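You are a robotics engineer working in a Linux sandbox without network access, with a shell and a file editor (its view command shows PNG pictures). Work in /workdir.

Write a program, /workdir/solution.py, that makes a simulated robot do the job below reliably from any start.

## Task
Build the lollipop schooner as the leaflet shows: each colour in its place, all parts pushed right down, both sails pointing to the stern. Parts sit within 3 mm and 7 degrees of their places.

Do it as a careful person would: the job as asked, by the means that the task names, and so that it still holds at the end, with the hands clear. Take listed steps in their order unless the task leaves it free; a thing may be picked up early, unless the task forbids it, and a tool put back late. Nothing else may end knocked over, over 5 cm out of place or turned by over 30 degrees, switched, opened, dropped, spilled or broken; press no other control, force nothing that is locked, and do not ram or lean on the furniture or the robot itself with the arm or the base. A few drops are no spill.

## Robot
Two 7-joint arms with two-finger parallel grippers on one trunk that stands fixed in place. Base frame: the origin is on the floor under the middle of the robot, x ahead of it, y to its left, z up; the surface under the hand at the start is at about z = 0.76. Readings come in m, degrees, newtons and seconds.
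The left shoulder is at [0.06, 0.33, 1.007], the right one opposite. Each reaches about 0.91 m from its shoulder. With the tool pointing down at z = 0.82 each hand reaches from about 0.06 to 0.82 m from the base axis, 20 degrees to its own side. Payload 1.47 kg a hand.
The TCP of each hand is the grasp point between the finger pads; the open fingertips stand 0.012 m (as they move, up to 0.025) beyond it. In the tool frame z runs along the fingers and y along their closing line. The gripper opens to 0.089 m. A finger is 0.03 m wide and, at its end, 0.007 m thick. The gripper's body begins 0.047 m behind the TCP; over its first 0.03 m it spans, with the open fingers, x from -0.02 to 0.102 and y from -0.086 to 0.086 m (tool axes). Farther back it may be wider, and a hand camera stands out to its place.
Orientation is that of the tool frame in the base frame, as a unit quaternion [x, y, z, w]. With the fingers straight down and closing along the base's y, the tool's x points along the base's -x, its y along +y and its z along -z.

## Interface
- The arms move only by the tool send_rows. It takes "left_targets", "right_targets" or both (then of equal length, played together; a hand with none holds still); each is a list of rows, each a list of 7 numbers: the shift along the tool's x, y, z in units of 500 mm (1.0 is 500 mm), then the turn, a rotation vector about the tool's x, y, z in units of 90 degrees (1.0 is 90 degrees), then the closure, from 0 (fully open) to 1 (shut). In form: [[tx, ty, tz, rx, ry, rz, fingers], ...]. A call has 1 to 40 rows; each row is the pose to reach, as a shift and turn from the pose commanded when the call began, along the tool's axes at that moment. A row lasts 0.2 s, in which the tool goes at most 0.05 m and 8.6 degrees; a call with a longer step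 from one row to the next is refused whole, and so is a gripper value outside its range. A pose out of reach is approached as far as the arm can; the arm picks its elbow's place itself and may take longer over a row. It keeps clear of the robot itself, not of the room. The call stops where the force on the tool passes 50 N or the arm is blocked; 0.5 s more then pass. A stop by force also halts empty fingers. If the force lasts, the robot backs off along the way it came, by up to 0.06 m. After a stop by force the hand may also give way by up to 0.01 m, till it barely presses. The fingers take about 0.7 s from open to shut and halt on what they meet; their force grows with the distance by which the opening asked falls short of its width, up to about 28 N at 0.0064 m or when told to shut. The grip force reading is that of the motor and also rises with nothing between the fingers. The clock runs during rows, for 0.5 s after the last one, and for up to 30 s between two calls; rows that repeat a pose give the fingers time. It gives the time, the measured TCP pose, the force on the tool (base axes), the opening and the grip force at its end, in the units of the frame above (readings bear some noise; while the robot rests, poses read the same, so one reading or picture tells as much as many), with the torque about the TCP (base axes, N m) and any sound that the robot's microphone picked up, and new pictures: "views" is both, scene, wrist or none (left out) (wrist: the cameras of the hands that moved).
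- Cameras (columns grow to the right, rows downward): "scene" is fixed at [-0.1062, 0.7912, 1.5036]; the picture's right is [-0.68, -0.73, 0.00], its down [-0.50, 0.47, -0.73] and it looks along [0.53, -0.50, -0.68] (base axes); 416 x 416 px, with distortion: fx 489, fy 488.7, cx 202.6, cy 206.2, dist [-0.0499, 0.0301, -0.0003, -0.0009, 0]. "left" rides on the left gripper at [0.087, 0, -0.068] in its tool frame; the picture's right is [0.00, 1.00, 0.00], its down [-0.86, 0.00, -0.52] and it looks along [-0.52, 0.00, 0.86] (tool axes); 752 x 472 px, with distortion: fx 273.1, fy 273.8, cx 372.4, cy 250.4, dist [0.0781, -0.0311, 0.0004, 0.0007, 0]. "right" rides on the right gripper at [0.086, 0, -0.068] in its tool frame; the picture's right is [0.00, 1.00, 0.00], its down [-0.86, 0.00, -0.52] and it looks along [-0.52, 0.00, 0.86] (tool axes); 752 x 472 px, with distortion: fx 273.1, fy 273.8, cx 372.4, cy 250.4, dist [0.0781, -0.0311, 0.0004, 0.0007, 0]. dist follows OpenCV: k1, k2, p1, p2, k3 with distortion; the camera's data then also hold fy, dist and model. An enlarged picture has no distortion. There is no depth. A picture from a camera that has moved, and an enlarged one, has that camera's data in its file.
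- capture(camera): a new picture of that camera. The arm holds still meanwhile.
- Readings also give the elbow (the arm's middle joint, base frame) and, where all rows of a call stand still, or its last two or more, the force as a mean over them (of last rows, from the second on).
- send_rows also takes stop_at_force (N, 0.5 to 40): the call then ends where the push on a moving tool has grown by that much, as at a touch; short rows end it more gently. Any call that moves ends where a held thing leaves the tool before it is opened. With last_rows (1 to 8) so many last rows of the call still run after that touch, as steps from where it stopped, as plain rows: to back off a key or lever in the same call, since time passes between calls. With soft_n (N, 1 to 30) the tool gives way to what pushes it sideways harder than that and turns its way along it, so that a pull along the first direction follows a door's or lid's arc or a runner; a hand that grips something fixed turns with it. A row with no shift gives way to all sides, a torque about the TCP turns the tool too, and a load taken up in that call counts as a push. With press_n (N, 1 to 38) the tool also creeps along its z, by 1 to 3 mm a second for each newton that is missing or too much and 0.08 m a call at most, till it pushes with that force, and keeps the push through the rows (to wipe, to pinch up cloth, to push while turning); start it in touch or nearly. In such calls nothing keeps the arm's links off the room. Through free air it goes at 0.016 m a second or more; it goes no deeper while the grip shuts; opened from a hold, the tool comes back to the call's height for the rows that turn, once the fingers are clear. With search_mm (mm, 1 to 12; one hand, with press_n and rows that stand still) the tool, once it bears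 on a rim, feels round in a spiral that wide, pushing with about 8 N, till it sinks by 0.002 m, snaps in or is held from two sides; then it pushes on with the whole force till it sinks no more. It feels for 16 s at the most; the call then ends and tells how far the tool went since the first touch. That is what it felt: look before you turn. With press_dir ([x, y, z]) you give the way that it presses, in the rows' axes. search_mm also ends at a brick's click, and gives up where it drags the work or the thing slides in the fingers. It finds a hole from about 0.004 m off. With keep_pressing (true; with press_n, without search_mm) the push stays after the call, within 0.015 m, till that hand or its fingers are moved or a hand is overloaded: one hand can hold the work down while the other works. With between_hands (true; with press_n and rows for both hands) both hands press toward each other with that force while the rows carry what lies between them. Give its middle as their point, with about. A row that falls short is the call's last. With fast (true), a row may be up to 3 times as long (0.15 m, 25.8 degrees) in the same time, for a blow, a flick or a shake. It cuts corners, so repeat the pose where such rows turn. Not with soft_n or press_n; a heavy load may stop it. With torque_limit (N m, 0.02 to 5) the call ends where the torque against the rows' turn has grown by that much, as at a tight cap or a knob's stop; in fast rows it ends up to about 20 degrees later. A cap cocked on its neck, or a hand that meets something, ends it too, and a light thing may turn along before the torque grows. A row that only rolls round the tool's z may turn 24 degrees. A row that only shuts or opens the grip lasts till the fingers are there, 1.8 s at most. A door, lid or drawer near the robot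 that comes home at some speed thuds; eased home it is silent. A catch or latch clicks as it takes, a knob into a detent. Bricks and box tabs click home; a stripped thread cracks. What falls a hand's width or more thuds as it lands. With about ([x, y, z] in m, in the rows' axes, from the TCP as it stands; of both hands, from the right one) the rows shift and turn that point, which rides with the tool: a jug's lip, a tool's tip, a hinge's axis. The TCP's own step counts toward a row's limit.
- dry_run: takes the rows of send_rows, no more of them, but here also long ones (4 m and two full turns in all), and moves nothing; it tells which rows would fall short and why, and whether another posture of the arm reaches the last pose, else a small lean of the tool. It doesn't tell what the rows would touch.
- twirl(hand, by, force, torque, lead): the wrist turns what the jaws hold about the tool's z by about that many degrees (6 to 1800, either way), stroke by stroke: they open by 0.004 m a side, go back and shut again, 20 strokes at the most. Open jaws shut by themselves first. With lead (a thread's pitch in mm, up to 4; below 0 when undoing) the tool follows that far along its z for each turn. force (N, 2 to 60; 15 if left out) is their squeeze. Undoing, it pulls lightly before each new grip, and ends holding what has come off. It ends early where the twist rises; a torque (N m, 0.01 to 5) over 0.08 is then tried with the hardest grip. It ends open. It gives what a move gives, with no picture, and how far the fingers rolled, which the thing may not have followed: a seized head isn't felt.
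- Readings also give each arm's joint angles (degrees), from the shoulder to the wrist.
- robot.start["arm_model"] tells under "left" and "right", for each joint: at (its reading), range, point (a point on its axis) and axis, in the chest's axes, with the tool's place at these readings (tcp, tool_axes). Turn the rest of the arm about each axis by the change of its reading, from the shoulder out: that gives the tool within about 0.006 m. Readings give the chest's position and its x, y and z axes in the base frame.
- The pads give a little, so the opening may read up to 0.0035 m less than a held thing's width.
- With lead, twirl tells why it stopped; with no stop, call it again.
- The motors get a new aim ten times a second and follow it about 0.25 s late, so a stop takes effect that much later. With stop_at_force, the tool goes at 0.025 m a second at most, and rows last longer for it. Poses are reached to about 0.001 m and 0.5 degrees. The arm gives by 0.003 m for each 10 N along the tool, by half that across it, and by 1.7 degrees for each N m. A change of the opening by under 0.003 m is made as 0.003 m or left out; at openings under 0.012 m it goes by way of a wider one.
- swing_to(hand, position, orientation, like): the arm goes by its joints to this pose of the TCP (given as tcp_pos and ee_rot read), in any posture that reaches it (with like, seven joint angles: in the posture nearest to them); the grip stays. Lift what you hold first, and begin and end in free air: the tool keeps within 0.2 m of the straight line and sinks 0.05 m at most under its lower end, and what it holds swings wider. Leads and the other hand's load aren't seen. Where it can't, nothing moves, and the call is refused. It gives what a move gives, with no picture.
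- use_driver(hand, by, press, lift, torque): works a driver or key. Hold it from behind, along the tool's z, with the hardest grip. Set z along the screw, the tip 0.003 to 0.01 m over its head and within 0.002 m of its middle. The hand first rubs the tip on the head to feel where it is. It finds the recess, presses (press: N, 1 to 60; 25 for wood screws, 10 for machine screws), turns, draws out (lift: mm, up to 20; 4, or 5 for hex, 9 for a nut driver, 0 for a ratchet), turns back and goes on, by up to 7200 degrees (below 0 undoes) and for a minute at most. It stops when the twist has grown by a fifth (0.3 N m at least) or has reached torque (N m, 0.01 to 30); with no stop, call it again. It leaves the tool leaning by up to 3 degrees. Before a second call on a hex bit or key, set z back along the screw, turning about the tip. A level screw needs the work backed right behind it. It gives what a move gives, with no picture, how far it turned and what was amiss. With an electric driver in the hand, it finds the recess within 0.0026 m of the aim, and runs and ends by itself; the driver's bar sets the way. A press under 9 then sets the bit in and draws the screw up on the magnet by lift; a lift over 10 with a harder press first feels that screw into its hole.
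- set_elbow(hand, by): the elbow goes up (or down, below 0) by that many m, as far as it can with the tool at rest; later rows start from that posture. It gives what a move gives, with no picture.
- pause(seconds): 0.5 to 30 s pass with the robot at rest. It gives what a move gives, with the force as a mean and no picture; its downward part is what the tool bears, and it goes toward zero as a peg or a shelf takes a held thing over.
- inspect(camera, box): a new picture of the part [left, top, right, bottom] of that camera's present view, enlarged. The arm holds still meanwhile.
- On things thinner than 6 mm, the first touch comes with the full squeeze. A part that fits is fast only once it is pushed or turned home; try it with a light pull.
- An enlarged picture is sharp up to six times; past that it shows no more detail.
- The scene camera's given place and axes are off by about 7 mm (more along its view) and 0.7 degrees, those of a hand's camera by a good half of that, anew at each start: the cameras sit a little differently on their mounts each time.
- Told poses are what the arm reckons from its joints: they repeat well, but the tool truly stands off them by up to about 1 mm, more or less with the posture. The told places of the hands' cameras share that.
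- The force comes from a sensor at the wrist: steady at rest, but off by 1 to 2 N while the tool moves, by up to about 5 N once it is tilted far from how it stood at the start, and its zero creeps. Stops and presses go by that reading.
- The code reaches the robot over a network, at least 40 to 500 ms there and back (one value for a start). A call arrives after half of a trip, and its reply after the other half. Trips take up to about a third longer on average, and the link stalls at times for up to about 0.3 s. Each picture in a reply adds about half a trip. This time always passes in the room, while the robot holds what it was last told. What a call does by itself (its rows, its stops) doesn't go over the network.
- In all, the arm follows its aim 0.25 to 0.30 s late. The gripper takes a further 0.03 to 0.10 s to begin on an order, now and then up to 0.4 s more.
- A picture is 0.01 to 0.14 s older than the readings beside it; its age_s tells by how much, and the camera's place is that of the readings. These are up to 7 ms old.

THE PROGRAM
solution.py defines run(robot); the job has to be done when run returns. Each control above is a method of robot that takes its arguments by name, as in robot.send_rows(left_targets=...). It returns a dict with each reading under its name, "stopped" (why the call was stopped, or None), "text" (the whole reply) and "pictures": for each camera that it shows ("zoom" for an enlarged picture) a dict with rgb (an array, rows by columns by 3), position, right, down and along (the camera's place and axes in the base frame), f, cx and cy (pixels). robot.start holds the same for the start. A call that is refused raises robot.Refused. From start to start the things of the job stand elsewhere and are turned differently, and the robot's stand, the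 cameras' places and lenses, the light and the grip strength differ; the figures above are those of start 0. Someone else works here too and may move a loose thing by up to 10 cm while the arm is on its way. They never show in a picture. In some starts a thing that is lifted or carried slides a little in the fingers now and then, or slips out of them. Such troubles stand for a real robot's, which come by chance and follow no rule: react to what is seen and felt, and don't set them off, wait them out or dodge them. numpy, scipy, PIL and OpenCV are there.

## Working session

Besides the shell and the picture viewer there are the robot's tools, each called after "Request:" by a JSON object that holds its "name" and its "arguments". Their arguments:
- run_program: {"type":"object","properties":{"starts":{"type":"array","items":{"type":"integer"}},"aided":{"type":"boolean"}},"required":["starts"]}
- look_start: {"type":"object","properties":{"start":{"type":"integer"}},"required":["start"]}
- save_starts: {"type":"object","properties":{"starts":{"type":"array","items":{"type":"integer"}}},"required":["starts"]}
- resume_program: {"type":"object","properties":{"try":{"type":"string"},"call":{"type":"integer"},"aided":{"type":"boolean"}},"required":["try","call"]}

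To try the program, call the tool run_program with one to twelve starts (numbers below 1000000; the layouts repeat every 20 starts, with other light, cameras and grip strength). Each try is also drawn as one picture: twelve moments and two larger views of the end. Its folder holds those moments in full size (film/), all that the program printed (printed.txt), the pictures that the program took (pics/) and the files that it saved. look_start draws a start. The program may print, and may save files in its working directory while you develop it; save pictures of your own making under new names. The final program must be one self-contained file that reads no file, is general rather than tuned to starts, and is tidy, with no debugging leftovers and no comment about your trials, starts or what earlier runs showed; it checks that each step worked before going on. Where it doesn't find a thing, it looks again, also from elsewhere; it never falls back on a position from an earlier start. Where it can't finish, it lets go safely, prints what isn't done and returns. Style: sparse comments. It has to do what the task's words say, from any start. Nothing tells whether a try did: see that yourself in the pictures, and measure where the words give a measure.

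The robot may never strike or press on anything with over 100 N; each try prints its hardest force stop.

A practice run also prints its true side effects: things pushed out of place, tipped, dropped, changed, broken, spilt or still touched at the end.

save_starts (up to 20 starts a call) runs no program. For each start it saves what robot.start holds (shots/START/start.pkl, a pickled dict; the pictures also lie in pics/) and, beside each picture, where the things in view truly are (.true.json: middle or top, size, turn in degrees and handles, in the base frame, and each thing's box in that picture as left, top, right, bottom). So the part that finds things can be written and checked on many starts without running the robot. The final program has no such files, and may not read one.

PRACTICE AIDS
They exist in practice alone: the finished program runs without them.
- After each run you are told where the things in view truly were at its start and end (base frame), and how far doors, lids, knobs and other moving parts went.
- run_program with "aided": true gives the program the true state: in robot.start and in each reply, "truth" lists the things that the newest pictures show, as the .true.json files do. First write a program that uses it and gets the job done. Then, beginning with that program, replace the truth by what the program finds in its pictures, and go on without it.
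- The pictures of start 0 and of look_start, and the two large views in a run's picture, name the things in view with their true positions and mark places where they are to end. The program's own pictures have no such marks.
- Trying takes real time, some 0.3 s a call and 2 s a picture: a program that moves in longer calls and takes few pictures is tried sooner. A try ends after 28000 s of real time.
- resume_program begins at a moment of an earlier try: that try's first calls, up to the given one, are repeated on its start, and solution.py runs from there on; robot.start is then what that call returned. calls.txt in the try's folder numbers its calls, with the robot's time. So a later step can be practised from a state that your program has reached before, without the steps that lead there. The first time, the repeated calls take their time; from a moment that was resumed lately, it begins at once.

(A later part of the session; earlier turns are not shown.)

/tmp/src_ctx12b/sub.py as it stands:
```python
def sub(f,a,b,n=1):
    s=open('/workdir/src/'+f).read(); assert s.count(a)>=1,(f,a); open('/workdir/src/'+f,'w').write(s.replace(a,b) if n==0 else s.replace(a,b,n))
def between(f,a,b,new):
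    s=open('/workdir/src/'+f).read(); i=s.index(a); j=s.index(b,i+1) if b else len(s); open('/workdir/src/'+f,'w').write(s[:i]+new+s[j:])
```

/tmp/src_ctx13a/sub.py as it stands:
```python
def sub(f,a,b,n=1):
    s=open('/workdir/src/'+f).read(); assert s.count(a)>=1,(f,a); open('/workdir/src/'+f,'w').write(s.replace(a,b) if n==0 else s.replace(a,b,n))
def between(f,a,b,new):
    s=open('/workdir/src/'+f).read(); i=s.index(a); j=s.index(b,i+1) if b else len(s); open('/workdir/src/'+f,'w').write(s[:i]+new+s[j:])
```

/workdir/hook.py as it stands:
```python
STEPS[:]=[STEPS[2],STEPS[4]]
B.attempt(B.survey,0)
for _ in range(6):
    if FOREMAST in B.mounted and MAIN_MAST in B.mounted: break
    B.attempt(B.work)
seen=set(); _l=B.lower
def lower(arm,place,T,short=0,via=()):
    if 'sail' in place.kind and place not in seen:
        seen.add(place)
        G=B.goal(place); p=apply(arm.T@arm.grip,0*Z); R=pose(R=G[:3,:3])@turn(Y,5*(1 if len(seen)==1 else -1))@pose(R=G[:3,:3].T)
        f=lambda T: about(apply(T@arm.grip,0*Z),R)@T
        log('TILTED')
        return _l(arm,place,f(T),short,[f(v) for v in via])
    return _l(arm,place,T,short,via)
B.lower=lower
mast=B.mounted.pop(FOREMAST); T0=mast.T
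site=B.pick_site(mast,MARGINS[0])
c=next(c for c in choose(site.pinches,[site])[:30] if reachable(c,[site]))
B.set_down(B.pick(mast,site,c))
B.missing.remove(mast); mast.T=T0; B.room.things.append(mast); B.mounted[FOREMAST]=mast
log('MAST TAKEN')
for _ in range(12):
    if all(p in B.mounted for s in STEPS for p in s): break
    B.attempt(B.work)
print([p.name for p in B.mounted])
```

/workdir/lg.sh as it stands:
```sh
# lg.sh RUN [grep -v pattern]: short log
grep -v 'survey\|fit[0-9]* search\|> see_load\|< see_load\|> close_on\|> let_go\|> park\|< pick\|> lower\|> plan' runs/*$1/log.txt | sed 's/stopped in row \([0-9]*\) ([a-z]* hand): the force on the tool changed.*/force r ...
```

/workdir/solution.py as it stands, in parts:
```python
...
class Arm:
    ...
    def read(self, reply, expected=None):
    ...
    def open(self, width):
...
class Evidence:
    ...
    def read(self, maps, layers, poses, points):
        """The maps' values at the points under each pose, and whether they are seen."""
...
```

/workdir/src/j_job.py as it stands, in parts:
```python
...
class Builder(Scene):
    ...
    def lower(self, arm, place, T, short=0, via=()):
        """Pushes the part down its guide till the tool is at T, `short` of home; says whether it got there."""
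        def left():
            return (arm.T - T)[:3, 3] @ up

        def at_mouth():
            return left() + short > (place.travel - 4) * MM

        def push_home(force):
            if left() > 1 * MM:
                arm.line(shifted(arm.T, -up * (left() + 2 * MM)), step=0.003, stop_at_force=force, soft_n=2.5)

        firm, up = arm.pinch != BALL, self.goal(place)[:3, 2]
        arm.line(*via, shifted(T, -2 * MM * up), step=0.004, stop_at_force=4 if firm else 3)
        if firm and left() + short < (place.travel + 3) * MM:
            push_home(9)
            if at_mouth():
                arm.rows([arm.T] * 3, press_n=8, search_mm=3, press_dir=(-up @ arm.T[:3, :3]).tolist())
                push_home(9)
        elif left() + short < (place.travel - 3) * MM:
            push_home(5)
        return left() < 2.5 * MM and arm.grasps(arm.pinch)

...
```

```bash
cd /workdir; for s in 205 182 186; do echo == $s; bash lg.sh 054_start$s | grep -A14 "TILTED" | grep -v "hull sup" | cut -c1-130; done; echo; bash lg.sh 054_start182 | grep -B32 -A8 "TROUBLE the foremast" | cut -c1-150
```

```text
== 205
 118 247 TILTED
 119 252 STOP send_rows force row 15
 120 259 < lower True left [ 0.5 -0. -2. ] F[-0.6 0.2 -0.3] w2.9
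 120 259 < insert True 
 122 262 > verify left mainsail
 125 264 fit18 verify white sail sup 0.76/425 moved[-2.9 -0.2 -0.9] 2.6deg err[-1. -0.1 -0.2] tilt 2/2
 125 264 fit18 verify mast sup 0.83/177 moved[-1.6 -0.2 -0.4] 1.3deg err[-0.4 -0.2 -0.2] tilt 1/1
 125 264 < verify None high 1.3 aside 0.3 twist 0.0 lean 1.3
 125 264 < plan 0.655 left cost 0.7 w3 tilts [1, 0] at[-40. 0. 58.3] 
 125 264 > mount red sail foresail left cost 0.7 w3 tilts [1, 0] at[-40. 0. 58.3]
 125 264 > pick red sail left cost 0.7 w3 tilts [1, 0] at[-40. 0. 58.3]
 126 268 < park True 
 132 275 fit19 look_again red sail sup 0.70/165 moved[0. 0.4 0.2] 1.0deg err[-0.6 0. 0.7] tilt 2/1
 134 280 < close_on True width 2.9
 139 290 > insert left foresail 
--
 235 458 TILTED
 236 462 STOP send_rows force row 14
 237 464 STOP send_rows force row 5
 237 464 < lower False left [-0.7 2.1 88.6] F[-0.8 -0.1 1.1] w2.9
 237 464 > ease_down right foresail 
 239 464 fit34 see_load red sail sup 0.79/417 moved[-0.2 0. -0. ] 1.0deg err[-1.3 -0.3 -0.9] tilt 7/7
 239 464 fit34 see_load mast sup 0.85/92 moved[1. 0. 0.] 0.4deg err[-0.3 -0.8 -0.7] tilt 0/1
 240 471 STOP send_rows force row 26
 240 471 < lower True left [0.1 0.9 0.9] F[0. 0.4 0.8] w2.9
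 240 471 < ease_down True 
 240 471 < insert True 
 242 474 > verify right foresail
 245 477 fit35 verify red sail sup 0.78/338 moved[-4.1 -0.5 0.4] 2.9deg err[-0.7 -0.2 0.3] tilt 3/3
 245 477 fit35 verify mast sup 0.75/250 moved[-2.9 -0.3 1. ] 2.0deg err[-0.1 -0.2 0.4] tilt 2/1
 245 477 < verify None high 0.9 aside 0.3 twist 0.0 lean 0.9
== 182
 113 244 TILTED
 114 249 STOP send_rows force row 16
 115 255 < lower True left [ 0.2 0.7 -0.7] F[ 0.3 -0.2 2. ] w2.8
 115 255 < insert True 
 117 259 > verify left mainsail
 120 261 fit18 verify white sail sup 0.68/366 moved[0.8 2.1 0.3] 0.9deg err[ 0.6 0.4 -0.5] tilt 1/1
 120 261 fit18 verify mast sup 0.74/201 moved[0.6 1.2 0.6] 1.0deg err[-0.2 0.8 -0.6] tilt 1/1
 120 261 < verify None high 0.4 aside 0.6 twist 0.0 lean 0.1
 120 261 < plan 0.654 left cost 0.7 w3 tilts [16, 15] at[-34.2 0. 66.7] 
 120 261 > mount red sail foresail left cost 0.7 w3 tilts [16, 15] at[-34.2 0. 66.7]
 120 261 > pick red sail left cost 0.7 w3 tilts [16, 15] at[-34.2 0. 66.7]
 122 268 < park True 
 126 273 fit19 look_again red sail sup 0.63/125 moved[-0.3 0.2 0. ] 0.3deg err[ 0.1 -0.2 0.9] tilt 1/1
 128 278 < close_on True width 2.8
 130 283 > insert left foresail 
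== 186
 111 204 TILTED
 112 213 < lower True left [ 1.6 -0.1 -1.7] F[ 0.1 -0.1 0.3] w2.9
 112 213 < insert True 
 114 216 > verify left mainsail
 117 217 fit18 verify white sail sup 0.72/406 moved[ 2.7 1.3 -1.6] 2.4deg err[-0.7 -0.5 0.1] tilt 3/3
 117 217 fit18 verify mast sup 0.81/235 moved[ 1.8 0.5 -0.8] 1.2deg err[-0.8 -0.8 -0.3] tilt 1/2
 117 217 < verify None high 0.8 aside 0.4 twist 0.4 lean 1.1
 117 217 < plan 0.741 left cost 0.7 w3 tilts [1, 0] at[-34. 0. 52.3] 
 117 217 > mount red sail foresail left cost 0.7 w3 tilts [1, 0] at[-34. 0. 52.3]
 117 217 > pick red sail left cost 0.7 w3 tilts [1, 0] at[-34. 0. 52.3]
 118 222 < park True 
 122 227 fit19 look_again red sail sup 0.76/148 moved[ 0.7 -0.4 -0.3] 0.2deg err[-0.1 -0.2 0.3] tilt 1/1
 124 232 < close_on True width 3.1
 127 239 > insert left foresail 
 130 242 fit20 see_load red sail sup 0.78/359 moved[ 0.3 0.1 -0.7] 0.9deg err[ 0.1 -0.5 -0.2] tilt 0/0
--
 238 411 TILTED
 239 415 STOP send_rows force row 14
 240 416 STOP send_rows force row 5
 240 416 < lower False left [ 1.5 -1.6 84.6] F[ 0.7 -0.4 -0.5] w2.9
 240 416 > ease_down left foresail 
 242 416 fit35 see_load red sail sup 0.78/402 moved[ 0.1 -0.2 -0.4] 0.6deg err[-0.2 -0.3 -2.2] tilt 5/5
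 242 416 fit35 see_load mast sup 0.84/93 moved[ 1.4 -0.8 0. ] 1.0deg err[-0.1 -0.5 -2.3] tilt 1/1
 243 422 STOP send_rows force row 24
 243 422 < lower True left [-0.4 -0.2 0.1] F[ 0.2 -0.4 0. ] w2.9
 243 422 < ease_down True 
 243 422 < insert True 
 245 425 > verify left foresail
 248 427 fit36 verify red sail sup 0.77/359 moved[-0.5 0.7 1.4] 1.0deg err[ 0. -0.2 0.1] tilt 1/1
 248 427 fit36 verify mast sup 0.82/174 moved[-0.7 0.6 0.7] 0.9deg err[ 0.2 -0.9 -0.6] tilt 0/0
 248 427 < verify None high 0.8 aside 0.3 twist 0.4 lean 0.8

 177 363 > look_over [479.7 174.2 785. ] 0.125 0
 189 386 fit25 look_over hull sup 0.84/885 moved[ 1.1 0.6 -0.6] 0.3deg err[-0.4 0. -0.1] tilt 0/0
 189 386 fit26 look_over lollipop board sup 0.81/798 moved[-0.4 -1.1 -1. ] 0.1deg err[-0. -1.2 -0.4] tilt 0/0
 189 386 fit27 look_over rudder sup 0.79/492 moved[-0.6 -0.1 0.8] 1.0deg err[-0.3 0.4 0.9] tilt 84/81
 189 386 < look_over None 
 189 386 < locate None 
 189 386 < plan 3.13 left cost 3.1 w16 tilts [32, 60] at[22.2 0. 29.1] 
 189 386 > mount mast foremast left cost 3.1 w16 tilts [32, 60] at[22.2 0. 29.1]
 189 386 > pick mast left cost 3.1 w16 tilts [32, 60] at[22.2 0. 29.1]
 189 386 < park True 
 193 396 fit29 look_again mast sup 0.76/241 moved[-0.3 0.3 0.1] 1.3deg err[-0.3 -0.1 1.8] tilt 93/92
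 195 401 < close_on True width 15.6
 200 411 > insert left foremast 
 201 411 noroute right
 201 411 fit30 see_load mast sup 0.78/89 moved[-0.3 0. 0.1] 0.9deg err[-0.2 -1.6 0.4] tilt 0/2
 201 411 fit30 see_load hull sup 0.63/196 moved[ 0.5 -0.1 0.4] 0.8deg err[ 0.2 -0.1 0.9] tilt 0/0
 203 421 noroute right
 203 421 fit31 see_load mast sup 0.77/87 moved[ 0.1 0.2 -0.2] 1.4deg err[-0.6 -1. 0.1] tilt 1/2
 203 421 fit31 see_load hull sup 0.61/135 moved[-0.6 -0.1 -0.4] 0.7deg err[-0.4 -0.2 0.1] tilt 0/0
 204 432 STOP send_rows force row 4
 205 433 STOP send_rows force row 3
 206 450 STOP send_rows None {'press_n': 8, 'search_mm': 3, 'press_dir': [0.8809901912455662, -0.005239147196965129, 0.47310552128013655]}
 207 453 < lower True left [-0.8 -2.2 1.8] F[-0.3 -1. 9.3] w15.6
 207 453 < insert True cpu 16
 209 457 > verify left foremast
 212 461 fit32 verify mast sup 0.36/394 moved[-1.6 -1.3 0.9] 3.3deg err[ 9.8 53.9 1.2] tilt 2/40
 212 461 fit32 verify hull sup 0.76/308 moved[1. 2.5 2.4] 0.3deg err[0.7 1.2 2.9] tilt 0/0
 218 477 REFUSED swing_to it found no way there; nothing moved
 219 477 REFUSED swing_to it found no way there; nothing moved
 221 479 REFUSED swing_to it found no way there; nothing moved
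 227 492 fit33 verify mast sup 0.26/435 moved[-0.8 1.6 1.6] 2.8deg err[12.1 59.6 5.1] tilt 2/40
 227 492 fit33 verify hull sup 0.71/338 moved[-1.2 -1. 2.4] 0.1deg err[-0.5 0.2 2.9] tilt 0/0
 227 492 TROUBLE the foremast does not sit right
 227 492 > locate mast
 227 492 > look_over [481.9 176.9 785. ] 0.125 0
 231 500 < park True 
 234 508 SOUND heard: thud, thud
 241 519 fit34 look_over hull sup 0.82/817 moved[ 0.7 -1.1 -0.6] 0.3deg err[ 0.2 -0.8 -0.1] tilt 0/0
 241 519 fit35 look_over lollipop board sup 0.78/645 moved[ 0.1 0.4 -1.1] 0.1deg err[ 0. -0.8 -0.6] tilt 0/0
 241 519 fit36 look_over rudder sup 0.77/400 moved[-0.1 0. -0.3] 2.2deg err[-0.4 0.4 0.6] tilt 85/81
 241 519 < look_over None cpu 10
```

```bash
cd /workdir; for d in runs/04[3-9]_start* runs/05[024]_start*; do bash lg.sh $(basename $d) 2>/dev/null | awk -v d=$(basename $d) '/> insert|> adjust/{w=$6" "$7} /search_mm/{s=1;t=$2-p;n=$1} /< lower/{if(s)print d,w,"search",t"s","calls after",$1-n,$5,$6,$7,$8,$9,$10,$11,$12,$13,$14; s=0} {p=$2}'; done; bash lg.sh 054_start182 | sed -n '/^ 198 /,/^ 204 /p' | head; grep -n "REFUSED\|noroute" runs/05[02]_start*/log.txt | wc -l;  grep -c "noroute" runs/05[02]_start*/log.txt | tr '\n' ' '
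```

```text
045_start130 lifebuoy  search 18s calls after 0 True left [-6.4 4.6 -2.8] F[-6.1 -2.9 8.4] w42.0 
047_start123 cabin  search 18s calls after 0 True left [ 1.9 -3.1 -0.6] F[4.7 2.5 3.9] w41.6
047_start136 main mast search 18s calls after 0 True left [ 0.8 -1.8 -0.5] F[-0.6 -0.6 5.4] w10.1
050_start145 foremast  search 18s calls after 0 True left [-0.8 -1.8 -1.2] F[0. 1.4 7.3] w10.0 
050_start159 main mast search 18s calls after 0 True left [-2.8 0.1 -1.3] F[0.1 3.4 5. ] w15.6
050_start160 foremast  search 19s calls after 0 True left [-0. -1.3 -0.8] F[-0.4 0.1 8.4] w9.9 
052_start169 rudder  search 19s calls after 0 True left [ 0.5 -2.8 -0.3] F[1.8 4. 5.1] w14.1
054_start182 main mast search 19s calls after 0 True left [ 0.3 2.6 -1.4] F[ 0. -2.1 7.5]
054_start182 foremast  search 17s calls after 1 True left [-0.8 -2.2 1.8] F[-0.3 -1. 9.3] w15.6 
054_start205 main mast search 19s calls after 0 True left [ 0.4 2.1 -2.1] F[-0.2 -0.8 7.6] w9.6
67
runs/050_start145/log.txt:0 runs/050_start152/log.txt:5 runs/050_start153/log.txt:0 runs/050_start155/log.txt:0 runs/050_start159/log.txt:7 runs/050_start160/log.txt:4 runs/052_start162/log.txt:0 runs/052_start163/log.txt:0 runs/052_start164/log.txt:0 runs/052_start167/log.txt:1 runs/052_start169/log.txt:5 runs/052_start170/log.txt:0 runs/052_start171/log.txt:6 runs/052_start174/log.txt:1 runs/052_start176/log.txt:6 runs/052_start177/log.txt:0 
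```

```bash
cd /workdir; mv hook.py /tmp/hook_mast.py; python3 - <<'E'
exec(open('/workdir/src/sub.py').read())
sub('j_job.py',"""press_dir=(-up @ arm.T[:3, :3]).tolist())
                push_home(9)
""","""press_dir=(-up @ arm.T[:3, :3]).tolist())
""")
E
./build.sh; awk 'length>130' solution.py; grep -n "DBG\|DEV" solution.py; python3 -c "import solution"; python3 -m pyflakes solution.py 2>/dev/null; diff /tmp/solution_053.py solution.py
```

```text
1878c1878
<         self.tries, self.doubted = collections.Counter(), []
---
>         self.tries, self.doubted, self.troubles = collections.Counter(), [], []
2250a2251,2252
>                 if 'sail' in part.kind and late > 20 * MM and self.ease_down(arm, place, site):
>                     return True
2279d2280
<                 push_home(9)
2283a2285,2298
>     def ease_down(self, arm, place, site):
>         """Straightens and lowers a sail that binds, as pulling back would lift the mast. Gives False if it is not on it."""
>         part, priors = arm.load, self.base_priors(place)
>         later = [nearest_like(part.kind, self.goal(place), part.T) @ inv(arm.grip)]
>         views = self.watch(arm, apply(part.T, key_points(part.kind)), [part, *priors], later)
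>         if arm.grasps(arm.pinch) and self.see_load(arm, views, priors):
>             arm.hold(part)
>             if not self.guided(place, part):
>                 return False
>             T, up = nearest_like(part.kind, self.goal(place), part.T) @ inv(arm.grip), self.goal(place)[:3, 2]
>             short, straight = min(site.shortfall(arm, T), 15 * MM), shifted(T, up * ((arm.T - T)[:3, 3] @ up))
>             self.lower(arm, place, shifted(T, up * short), short, [straight])
>         return True
> 
2306c2321
<         arm = self.pick(part, source, choice)
---
>         arm, astray = self.pick(part, source, choice), False
2316a2332,2335
>                 if astray and place.mast in self.mounted:
>                     self.lose(self.mounted[place.mast])
>                     raise
>                 astray = True
2465c2484
<             self.tries['trouble'] += 1
---
>             self.troubles.append(str(trouble))
2467a2487,2489
>     def hopeless(self):
>         return len(self.troubles) > 30 or any(self.troubles.count(trouble) > 7 for trouble in self.troubles)
> 
2471c2493
<                 if self.tries['trouble'] > 30 or self.attempt(self.work):
---
>                 if self.hopeless() or self.attempt(self.work):
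```

Request:
{"name": "run_program", "arguments": {"starts": [210,211,212,213,214,215,216,217,218,219], "aided": false}}

```text
start 210: the program ran to its end; ended at 852 s after 419 calls; force stops 0; side effects: none; picture: runs/055_start210/film.png
truly, at the start (base frame, m): boat hull middle [0.494, 0.239, 0.789], turned -92.0 degrees; mast middle [0.423, 0.577, 0.867], turned -89.0 degrees; red sail middle [0.57, 0.493, 0.817], turned -89.0 degrees; yellow pennant middle [0.502, 0.683, 0.779], turned 46.0 degrees; mast middle [0.425, 0.502, 0.867], turned -89.0 degrees; white sail middle [0.505, 0.501, 0.817], turned -89.0 degrees; blue pennant middle [0.403, 0.678, 0.779], turned -92.0 degrees; red lollipop middle [0.673, 0.02, 0.769], turned -125.0 degrees; teal lollipop middle [0.663, -0.064, 0.773], turned -24.0 degrees; teal lollipop middle [0.493, -0.183, 0.779], turned -39.0 degrees; red lollipop middle [0.486, -0.22, 0.774], turned -84.0 degrees; white cabin middle [0.406, -0.183, 0.786], turned 130.0 degrees; small lifebuoy middle [0.384, -0.058, 0.772], turned 114.0 degrees; red rudder middle [0.49, -0.228, 0.766], turned 153.0 degrees; lollipop board middle [0.512, -0.065, 0.785], turned -90.0 degrees; rigging board middle [0.493, 0.558, 0.782], turned -89.0 degrees
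truly, at the end (base frame, m): boat hull middle [0.491, 0.241, 0.789], turned -94.0 degrees; mast middle [0.486, 0.165, 0.881], turned -148.0 degrees; red sail middle [0.489, 0.198, 0.904], turned -94.0 degrees; yellow pennant middle [0.487, 0.183, 0.97], turned -93.0 degrees; mast middle [0.493, 0.267, 0.881], turned -116.0 degrees; white sail middle [0.496, 0.309, 0.904], turned -94.0 degrees; blue pennant middle [0.494, 0.285, 0.97], turned -94.0 degrees; red lollipop middle [0.456, 0.197, 0.825], turned -12.0 degrees; teal lollipop middle [0.522, 0.193, 0.825], turned 42.0 degrees; teal lollipop middle [0.459, 0.245, 0.825], turned 141.0 degrees; red lollipop middle [0.524, 0.242, 0.825], turned 64.0 degrees; white cabin middle [0.496, 0.324, 0.827], turned 86.0 degrees; small lifebuoy middle [0.496, 0.324, 0.842], turned 177.0 degrees; red rudder middle [0.501, 0.39, 0.799], turned -94.0 degrees; side plate middle [0.48, -0.49, 0.77], turned -90.0 degrees; rigging board middle [0.493, 0.558, 0.782], turned -89.0 degrees
Trouble: the red lollipop is not where it was.
The schooner is built.

start 211: the program ran to its end; ended at 729 s after 402 calls; force stops 0; side effects: none; picture: runs/055_start211/film.png
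truly, at the start (base frame, m): boat hull middle [0.51, 0.115, 0.789], turned -136.0 degrees; mast middle [0.432, 0.449, 0.867], turned -90.0 degrees; red sail middle [0.577, 0.363, 0.817], turned -90.0 degrees; yellow pennant middle [0.556, 0.541, 0.779], turned 80.0 degrees; mast middle [0.432, 0.374, 0.867], turned -90.0 degrees; white sail middle [0.512, 0.373, 0.817], turned -90.0 degrees; blue pennant middle [0.557, 0.478, 0.779], turned -90.0 degrees; red lollipop middle [0.609, -0.121, 0.782], turned 172.0 degrees; teal lollipop middle [0.576, -0.183, 0.811], turned -93.0 degrees; teal lollipop middle [0.52, -0.343, 0.782], turned -120.0 degrees; red lollipop middle [0.528, -0.23, 0.782], turned 21.0 degrees; white cabin middle [0.459, -0.096, 0.786], turned 48.0 degrees; small lifebuoy middle [0.394, -0.342, 0.774], turned 67.0 degrees; red rudder middle [0.392, -0.211, 0.775], turned 143.0 degrees; lollipop board middle [0.501, -0.208, 0.785], turned -93.0 degrees; rigging board middle [0.502, 0.43, 0.782], turned -90.0 degrees
truly, at the end (base frame, m): boat hull middle [0.51, 0.115, 0.789], turned -136.0 degrees; mast middle [0.456, 0.062, 0.881], turned -145.0 degrees; red sail middle [0.478, 0.084, 0.904], turned -135.0 degrees; yellow pennant middle [0.468, 0.073, 0.97], turned -135.0 degrees; mast middle [0.529, 0.134, 0.881], turned -129.0 degrees; white sail middle [0.559, 0.164, 0.904], turned -134.0 degrees; blue pennant middle [0.542, 0.147, 0.97], turned -135.0 degrees; red lollipop middle [0.536, 0.094, 0.825], turned -157.0 degrees; teal lollipop middle [0.501, 0.06, 0.825], turned 159.0 degrees; teal lollipop middle [0.489, 0.141, 0.825], turned -8.0 degrees; red lollipop middle [0.454, 0.107, 0.825], turned 177.0 degrees; white cabin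 middle [0.57, 0.173, 0.827], turned 44.0 degrees; small lifebuoy middle [0.57, 0.173, 0.842], turned -136.0 degrees; red rudder middle [0.617, 0.22, 0.799], turned -134.0 degrees; rigging board middle [0.502, 0.43, 0.782], turned -90.0 degrees; side plate middle [0.48, -0.64, 0.77], turned -90.0 degrees
The schooner is built.

start 212: the program ran to its end; ended at 916 s after 429 calls; force stops 0; side effects: none; picture: runs/055_start212/film.png
truly, at the start (base frame, m): boat hull middle [0.438, 0.053, 0.789], turned -93.0 degrees; mast middle [0.34, 0.375, 0.867], turned -90.0 degrees; red sail middle [0.485, 0.287, 0.817], turned -90.0 degrees; yellow pennant middle [0.31, 0.467, 0.779], turned 46.0 degrees; mast middle [0.34, 0.3, 0.867], turned -90.0 degrees; white sail middle [0.42, 0.297, 0.817], turned -90.0 degrees; blue pennant middle [0.446, 0.51, 0.77], turned -167.0 degrees; red lollipop middle [0.38, -0.294, 0.778], turned 23.0 degrees; teal lollipop middle [0.424, -0.279, 0.778], turned -171.0 degrees; teal lollipop middle [0.42, -0.335, 0.782], turned -166.0 degrees; red lollipop middle [0.489, -0.291, 0.793], turned -169.0 degrees; white cabin middle [0.312, -0.184, 0.786], turned 11.0 degrees; small lifebuoy middle [0.296, -0.328, 0.775], turned 43.0 degrees; red rudder middle [0.299, -0.385, 0.774], turned 161.0 degrees; lollipop board middle [0.388, -0.256, 0.785], turned -91.0 degrees; schooner leaflet middle [0.67, 0.03, 0.893], turned -90.0 degrees
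truly, at the end (base frame, m): boat hull middle [0.438, 0.053, 0.789], turned -93.0 degrees; mast middle [0.435, -0.024, 0.881], turned -23.0 degrees; red sail middle [0.436, 0.008, 0.905], turned -93.0 degrees; yellow pennant middle [0.435, -0.007, 0.97], turned -92.0 degrees; mast middle [0.439, 0.081, 0.881], turned -104.0 degrees; white sail middle [0.441, 0.123, 0.903], turned -93.0 degrees; blue pennant middle [0.439, 0.099, 0.97], turned -91.0 degrees; red lollipop middle [0.402, 0.01, 0.825], turned -62.0 degrees; teal lollipop middle [0.405, 0.058, 0.825], turned 174.0 degrees; teal lollipop middle [0.469, 0.007, 0.825], turned -148.0 degrees; red lollipop middle [0.471, 0.055, 0.825], turned 127.0 degrees; white cabin middle [0.442, 0.136, 0.827], turned 88.0 degrees; small lifebuoy middle [0.442, 0.136, 0.842], turned 177.0 degrees; red rudder middle [0.444, 0.203, 0.799], turned -92.0 degrees; rigging board middle [0.41, 0.355, 0.782], turned -90.0 degrees; wrapped whale biscuit middle [0.597, 0.597, 0.813], turned -54.0 degrees
The schooner is built.

start 213: the program ran to its end; ended at 819 s after 421 calls; force stops 0; side effects: none; picture: runs/055_start213/film.png
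truly, at the start (base frame, m): boat hull middle [0.483, 0.244, 0.789], turned -101.0 degrees; mast middle [0.439, 0.576, 0.867], turned -90.0 degrees; red sail middle [0.585, 0.489, 0.817], turned -90.0 degrees; yellow pennant middle [0.56, 0.699, 0.77], turned 172.0 degrees; mast middle [0.44, 0.501, 0.867], turned -90.0 degrees; white sail middle [0.52, 0.499, 0.817], turned -90.0 degrees; blue pennant middle [0.386, 0.578, 0.779], turned 23.0 degrees; red lollipop middle [0.62, 0.048, 0.782], turned 26.0 degrees; teal lollipop middle [0.543, -0.04, 0.778], turned -10.0 degrees; teal lollipop middle [0.516, -0.121, 0.778], turned 178.0 degrees; red lollipop middle [0.562, -0.098, 0.794], turned -63.0 degrees; white cabin middle [0.415, -0.17, 0.786], turned -80.0 degrees; small lifebuoy middle [0.549, -0.188, 0.775], turned 171.0 degrees; red rudder middle [0.469, -0.233, 0.766], turned 146.0 degrees; lollipop board middle [0.512, -0.065, 0.785], turned -90.0 degrees; rigging board middle [0.509, 0.557, 0.782], turned -90.0 degrees
truly, at the end (base frame, m): boat hull middle [0.483, 0.244, 0.789], turned -101.0 degrees; mast middle [0.469, 0.171, 0.881], turned -135.0 degrees; red sail middle [0.475, 0.203, 0.904], turned -101.0 degrees; yellow pennant middle [0.472, 0.189, 0.97], turned -98.0 degrees; mast middle [0.488, 0.271, 0.881], turned -134.0 degrees; white sail middle [0.498, 0.312, 0.903], turned -103.0 degrees; blue pennant middle [0.492, 0.289, 0.97], turned -101.0 degrees; red lollipop middle [0.442, 0.207, 0.825], turned 101.0 degrees; teal lollipop middle [0.451, 0.254, 0.825], turned 14.0 degrees; teal lollipop middle [0.507, 0.193, 0.825], turned -137.0 degrees; red lollipop middle [0.517, 0.241, 0.825], turned 103.0 degrees; white cabin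 middle [0.498, 0.326, 0.827], turned -101.0 degrees; small lifebuoy middle [0.498, 0.326, 0.842], turned -101.0 degrees; red rudder middle [0.511, 0.391, 0.799], turned -101.0 degrees; side plate middle [0.48, -0.49, 0.77], turned -90.0 degrees; rigging board middle [0.509, 0.557, 0.782], turned -90.0 degrees
Trouble: the blue pennant is not where it was.
The schooner is built.

start 214: the program ran to its end; ended at 855 s after 427 calls; force stops 0; side effects: none; picture: runs/055_start214/film.png
truly, at the start (base frame, m): boat hull middle [0.422, 0.255, 0.789], turned 102.0 degrees; mast middle [0.372, 0.612, 0.867], turned -90.0 degrees; red sail middle [0.517, 0.525, 0.817], turned -90.0 degrees; yellow pennant middle [0.466, 0.676, 0.779], turned -152.0 degrees; mast middle [0.372, 0.537, 0.867], turned -90.0 degrees; white sail middle [0.452, 0.535, 0.817], turned -90.0 degrees; blue pennant middle [0.39, 0.688, 0.779], turned -169.0 degrees; red lollipop middle [0.558, 0.044, 0.782], turned 25.0 degrees; teal lollipop middle [0.53, -0.041, 0.811], turned -91.0 degrees; teal lollipop middle [0.563, -0.158, 0.778], turned -2.0 degrees; red lollipop middle [0.633, -0.08, 0.769], turned -93.0 degrees; white cabin middle [0.469, -0.095, 0.786], turned -175.0 degrees; small lifebuoy middle [0.384, -0.057, 0.775], turned -64.0 degrees; red rudder middle [0.369, -0.151, 0.775], turned 23.0 degrees; rigging board middle [0.442, 0.592, 0.782], turned -90.0 degrees; lollipop board middle [0.456, -0.069, 0.785], turned -91.0 degrees
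truly, at the end (base frame, m): boat hull middle [0.422, 0.255, 0.789], turned 102.0 degrees; mast middle [0.405, 0.329, 0.881], turned -127.0 degrees; red sail middle [0.412, 0.297, 0.904], turned 102.0 degrees; yellow pennant middle [0.409, 0.311, 0.97], turned 102.0 degrees; mast middle [0.427, 0.228, 0.881], turned -135.0 degrees; white sail middle [0.437, 0.187, 0.903], turned 103.0 degrees; blue pennant middle [0.432, 0.21, 0.969], turned 103.0 degrees; teal lollipop middle [0.38, 0.292, 0.825], turned 4.0 degrees; teal lollipop middle [0.455, 0.26, 0.825], turned -22.0 degrees; red lollipop middle [0.391, 0.245, 0.825], turned 4.0 degrees; white cabin middle [0.44, 0.174, 0.827], turned -78.0 degrees; small lifebuoy middle [0.44, 0.174, 0.842], turned -78.0 degrees; red rudder middle [0.454, 0.108, 0.799], turned 102.0 degrees; side plate middle [0.43, -0.49, 0.77], turned -90.0 degrees; rigging board middle [0.442, 0.592, 0.782], turned -90.0 degrees
Trouble: the fore pennant does not sit right.
The schooner is built.

start 215: the program ran to its end; ended at 783 s after 410 calls; force stops 0; side effects: none; picture: runs/055_start215/film.png
truly, at the start (base frame, m): boat hull middle [0.475, 0.145, 0.789], turned -95.0 degrees; mast middle [0.435, 0.488, 0.867], turned -88.0 degrees; red sail middle [0.583, 0.405, 0.817], turned -88.0 degrees; yellow pennant middle [0.544, 0.529, 0.779], turned -113.0 degrees; mast middle [0.438, 0.413, 0.867], turned -88.0 degrees; white sail middle [0.518, 0.413, 0.817], turned -88.0 degrees; blue pennant middle [0.415, 0.379, 0.779], turned -176.0 degrees; red lollipop middle [0.669, -0.127, 0.769], turned -155.0 degrees; teal lollipop middle [0.647, -0.189, 0.774], turned -86.0 degrees; teal lollipop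 middle [0.662, -0.309, 0.773], turned 130.0 degrees; red lollipop middle [0.52, -0.203, 0.778], turned -138.0 degrees; white cabin middle [0.526, -0.104, 0.786], turned 42.0 degrees; small lifebuoy middle [0.387, -0.157, 0.773], turned -30.0 degrees; red rudder middle [0.527, -0.263, 0.775], turned 25.0 degrees; rigging board middle [0.506, 0.47, 0.782], turned -88.0 degrees; lollipop board middle [0.512, -0.165, 0.785], turned -90.0 degrees
truly, at the end (base frame, m): boat hull middle [0.475, 0.145, 0.789], turned -95.0 degrees; mast middle [0.469, 0.069, 0.881], turned -146.0 degrees; red sail middle [0.472, 0.101, 0.904], turned -95.0 degrees; yellow pennant middle [0.471, 0.085, 0.97], turned -95.0 degrees; mast middle [0.478, 0.172, 0.881], turned -114.0 degrees; white sail middle [0.481, 0.214, 0.904], turned -95.0 degrees; blue pennant middle [0.479, 0.19, 0.969], turned -94.0 degrees; red lollipop middle [0.508, 0.145, 0.825], turned 74.0 degrees; teal lollipop middle [0.504, 0.098, 0.825], turned 156.0 degrees; teal lollipop middle [0.443, 0.151, 0.825], turned 51.0 degrees; red lollipop middle [0.438, 0.104, 0.825], turned -10.0 degrees; white cabin middle [0.482, 0.228, 0.827], turned 85.0 degrees; small lifebuoy middle [0.482, 0.228, 0.842], turned -95.0 degrees; red rudder middle [0.488, 0.294, 0.799], turned -95.0 degrees; rigging board middle [0.506, 0.47, 0.782], turned -88.0 degrees; side plate middle [0.48, -0.59, 0.77], turned -90.0 degrees
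The schooner is built.

start 216: the program ran to its end; ended at 1004 s after 527 calls; force stops 0; side effects: none; picture: runs/055_start216/film.png
truly, at the start (base frame, m): boat hull middle [0.348, 0.055, 0.789], turned -99.0 degrees; mast middle [0.342, 0.385, 0.867], turned -90.0 degrees; red sail middle [0.487, 0.297, 0.817], turned -90.0 degrees; yellow pennant middle [0.274, 0.254, 0.765], turned 92.0 degrees; mast middle [0.342, 0.31, 0.867], turned -90.0 degrees; white sail middle [0.422, 0.307, 0.817], turned -90.0 degrees; blue pennant middle [0.419, 0.4, 0.779], turned -86.0 degrees; red lollipop middle [0.481, -0.206, 0.811], turned -94.0 degrees; teal lollipop middle [0.475, -0.267, 0.811], turned -94.0 degrees; teal lollipop middle [0.454, -0.493, 0.769], turned -148.0 degrees; red lollipop middle [0.472, -0.326, 0.811], turned -94.0 degrees; white cabin middle [0.391, -0.337, 0.786], turned -143.0 degrees; small lifebuoy middle [0.417, -0.182, 0.775], turned 110.0 degrees; red rudder middle [0.425, -0.244, 0.775], turned 137.0 degrees; rigging board middle [0.412, 0.365, 0.782], turned -90.0 degrees; lollipop board middle [0.399, -0.291, 0.785], turned -94.0 degrees
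truly, at the end (base frame, m): boat hull middle [0.348, 0.055, 0.789], turned -99.0 degrees; mast middle [0.336, -0.02, 0.881], turned -151.0 degrees; red sail middle [0.341, 0.012, 0.904], turned -99.0 degrees; yellow pennant middle [0.338, -0.002, 0.969], turned -96.0 degrees; mast middle [0.352, 0.081, 0.881], turned -116.0 degrees; white sail middle [0.359, 0.123, 0.904], turned -99.0 degrees; blue pennant middle [0.356, 0.099, 0.969], turned -99.0 degrees; red lollipop middle [0.38, 0.052, 0.825], turned 153.0 degrees; teal lollipop middle [0.374, 0.005, 0.825], turned -78.0 degrees; teal lollipop middle [0.315, 0.064, 0.825], turned 147.0 degrees; red lollipop middle [0.308, 0.015, 0.825], turned 133.0 degrees; white cabin middle [0.361, 0.136, 0.827], turned 81.0 degrees; small lifebuoy middle [0.361, 0.137, 0.842], turned 81.0 degrees; red rudder middle [0.372, 0.203, 0.799], turned -99.0 degrees; side plate middle [0.38, -0.69, 0.77], turned -90.0 degrees; rigging board middle [0.412, 0.365, 0.782], turned -90.0 degrees
Trouble: the fore pennant does not sit right.
The schooner is built.

start 217: the program ran to its end; ended at 716 s after 408 calls; force stops 0; side effects: none; picture: runs/055_start217/film.png
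truly, at the start (base frame, m): boat hull middle [0.49, 0.1, 0.789], turned -44.0 degrees; mast middle [0.421, 0.422, 0.867], turned -88.0 degrees; red sail middle [0.568, 0.34, 0.817], turned -88.0 degrees; yellow pennant middle [0.552, 0.431, 0.779], turned -11.0 degrees; mast middle [0.423, 0.347, 0.867], turned -88.0 degrees; white sail middle [0.503, 0.348, 0.817], turned -88.0 degrees; blue pennant middle [0.411, 0.507, 0.779], turned 114.0 degrees; red lollipop middle [0.557, -0.108, 0.782], turned 145.0 degrees; teal lollipop middle [0.532, -0.154, 0.782], turned 14.0 degrees; teal lollipop middle [0.492, -0.459, 0.769], turned -30.0 degrees; red lollipop middle [0.575, -0.243, 0.811], turned -93.0 degrees; white cabin middle [0.477, -0.131, 0.786], turned -99.0 degrees; small lifebuoy middle [0.51, -0.287, 0.775], turned -130.0 degrees; red rudder middle [0.445, -0.235, 0.775], turned -89.0 degrees; rigging board middle [0.491, 0.405, 0.782], turned -88.0 degrees; lollipop board middle [0.502, -0.21, 0.785], turned -93.0 degrees
truly, at the end (base frame, m): boat hull middle [0.492, 0.098, 0.789], turned -43.0 degrees; mast middle [0.548, 0.045, 0.881], turned -125.0 degrees; red sail middle [0.524, 0.067, 0.904], turned -43.0 degrees; yellow pennant middle [0.535, 0.057, 0.97], turned -43.0 degrees; mast middle [0.472, 0.117, 0.881], turned -124.0 degrees; white sail middle [0.442, 0.146, 0.903], turned -43.0 degrees; blue pennant middle [0.458, 0.129, 0.97], turned -41.0 degrees; red lollipop middle [0.501, 0.043, 0.825], turned 148.0 degrees; teal lollipop middle [0.467, 0.077, 0.825], turned 70.0 degrees; teal lollipop middle [0.547, 0.092, 0.825], turned -4.0 degrees; red lollipop middle [0.512, 0.125, 0.825], turned 123.0 degrees; white cabin middle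 [0.431, 0.155, 0.827], turned 137.0 degrees; small lifebuoy middle [0.431, 0.155, 0.842], turned -43.0 degrees; red rudder middle [0.383, 0.201, 0.799], turned -45.0 degrees; side plate middle [0.48, -0.64, 0.77], turned -90.0 degrees; rigging board middle [0.491, 0.405, 0.782], turned -88.0 degrees
The schooner is built.

start 218: the program ran to its end; ended at 850 s after 394 calls; force stops 0; side effects: none; picture: runs/055_start218/film.png
truly, at the start (base frame, m): boat hull middle [0.438, 0.108, 0.789], turned -91.0 degrees; mast middle [0.342, 0.435, 0.867], turned -90.0 degrees; red sail middle [0.487, 0.348, 0.817], turned -90.0 degrees; yellow pennant middle [0.288, 0.328, 0.779], turned -46.0 degrees; mast middle [0.342, 0.36, 0.867], turned -90.0 degrees; white sail middle [0.422, 0.358, 0.817], turned -90.0 degrees; blue pennant middle [0.366, 0.525, 0.779], turned 27.0 degrees; red lollipop middle [0.447, -0.106, 0.778], turned 179.0 degrees; teal lollipop middle [0.533, -0.171, 0.774], turned -5.0 degrees; teal lollipop middle [0.497, -0.342, 0.79], turned 105.0 degrees; red lollipop middle [0.517, -0.254, 0.792], turned 76.0 degrees; white cabin middle [0.281, -0.07, 0.783], turned 73.0 degrees; small lifebuoy middle [0.439, -0.26, 0.775], turned 82.0 degrees; red rudder middle [0.275, -0.22, 0.77], turned -165.0 degrees; rigging board middle [0.412, 0.415, 0.782], turned -90.0 degrees; lollipop board middle [0.412, -0.215, 0.785], turned -90.0 degrees
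truly, at the end (base frame, m): boat hull middle [0.438, 0.108, 0.789], turned -91.0 degrees; mast middle [0.439, 0.135, 0.881], turned -137.0 degrees; red sail middle [0.438, 0.064, 0.904], turned -91.0 degrees; yellow pennant middle [0.438, 0.05, 0.97], turned -91.0 degrees; mast middle [0.438, 0.032, 0.881], turned -147.0 degrees; white sail middle [0.44, 0.177, 0.904], turned -91.0 degrees; blue pennant middle [0.439, 0.153, 0.97], turned -91.0 degrees; red lollipop middle [0.404, 0.064, 0.825], turned 138.0 degrees; teal lollipop middle [0.406, 0.111, 0.825], turned 91.0 degrees; teal lollipop middle [0.472, 0.063, 0.825], turned -178.0 degrees; red lollipop middle [0.472, 0.11, 0.825], turned 165.0 degrees; white cabin middle [0.439, 0.191, 0.827], turned -91.0 degrees; small lifebuoy middle [0.44, 0.19, 0.842], turned 179.0 degrees; red rudder middle [0.44, 0.258, 0.799], turned -91.0 degrees; rigging board middle [0.412, 0.415, 0.782], turned -90.0 degrees; side plate middle [0.38, -0.64, 0.77], turned -90.0 degrees
The schooner is built.

start 219: the program ran to its end; ended at 817 s after 438 calls; force stops 0; side effects: none; picture: runs/055_start219/film.png
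truly, at the start (base frame, m): boat hull middle [0.524, 0.191, 0.789], turned -93.0 degrees; mast middle [0.384, 0.548, 0.867], turned -93.0 degrees; red sail middle [0.523, 0.452, 0.817], turned -93.0 degrees; yellow pennant middle [0.481, 0.582, 0.779], turned -128.0 degrees; mast middle [0.379, 0.473, 0.867], turned -93.0 degrees; white sail middle [0.459, 0.466, 0.817], turned -93.0 degrees; blue pennant middle [0.425, 0.622, 0.779], turned 143.0 degrees; red lollipop middle [0.538, -0.026, 0.811], turned -90.0 degrees; teal lollipop middle [0.64, -0.099, 0.769], turned 33.0 degrees; teal lollipop middle [0.474, -0.199, 0.778], turned 39.0 degrees; red lollipop middle [0.466, -0.294, 0.769], turned -33.0 degrees; white cabin middle [0.41, -0.113, 0.786], turned 73.0 degrees; small lifebuoy middle [0.344, -0.15, 0.775], turned 111.0 degrees; red rudder middle [0.358, -0.242, 0.789], turned 28.0 degrees; rigging board middle [0.453, 0.523, 0.782], turned -93.0 degrees; lollipop board middle [0.462, -0.115, 0.785], turned -90.0 degrees
truly, at the end (base frame, m): boat hull middle [0.526, 0.195, 0.789], turned -94.0 degrees; mast middle [0.521, 0.119, 0.881], turned -143.0 degrees; red sail middle [0.523, 0.151, 0.904], turned -94.0 degrees; yellow pennant middle [0.522, 0.137, 0.97], turned -92.0 degrees; mast middle [0.527, 0.223, 0.881], turned -126.0 degrees; white sail middle [0.53, 0.265, 0.903], turned -94.0 degrees; blue pennant middle [0.528, 0.241, 0.97], turned -93.0 degrees; red lollipop middle [0.558, 0.197, 0.825], turned -169.0 degrees; teal lollipop middle [0.492, 0.2, 0.825], turned 107.0 degrees; teal lollipop middle [0.556, 0.149, 0.825], turned -171.0 degrees; red lollipop middle [0.49, 0.152, 0.825], turned -64.0 degrees; white cabin middle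 [0.531, 0.278, 0.827], turned 86.0 degrees; small lifebuoy middle [0.531, 0.278, 0.842], turned 176.0 degrees; red rudder middle [0.535, 0.345, 0.799], turned -93.0 degrees; rigging board middle [0.452, 0.524, 0.782], turned -94.0 degrees; side plate middle [0.43, -0.54, 0.77], turned -90.0 degrees
The schooner is built.
```

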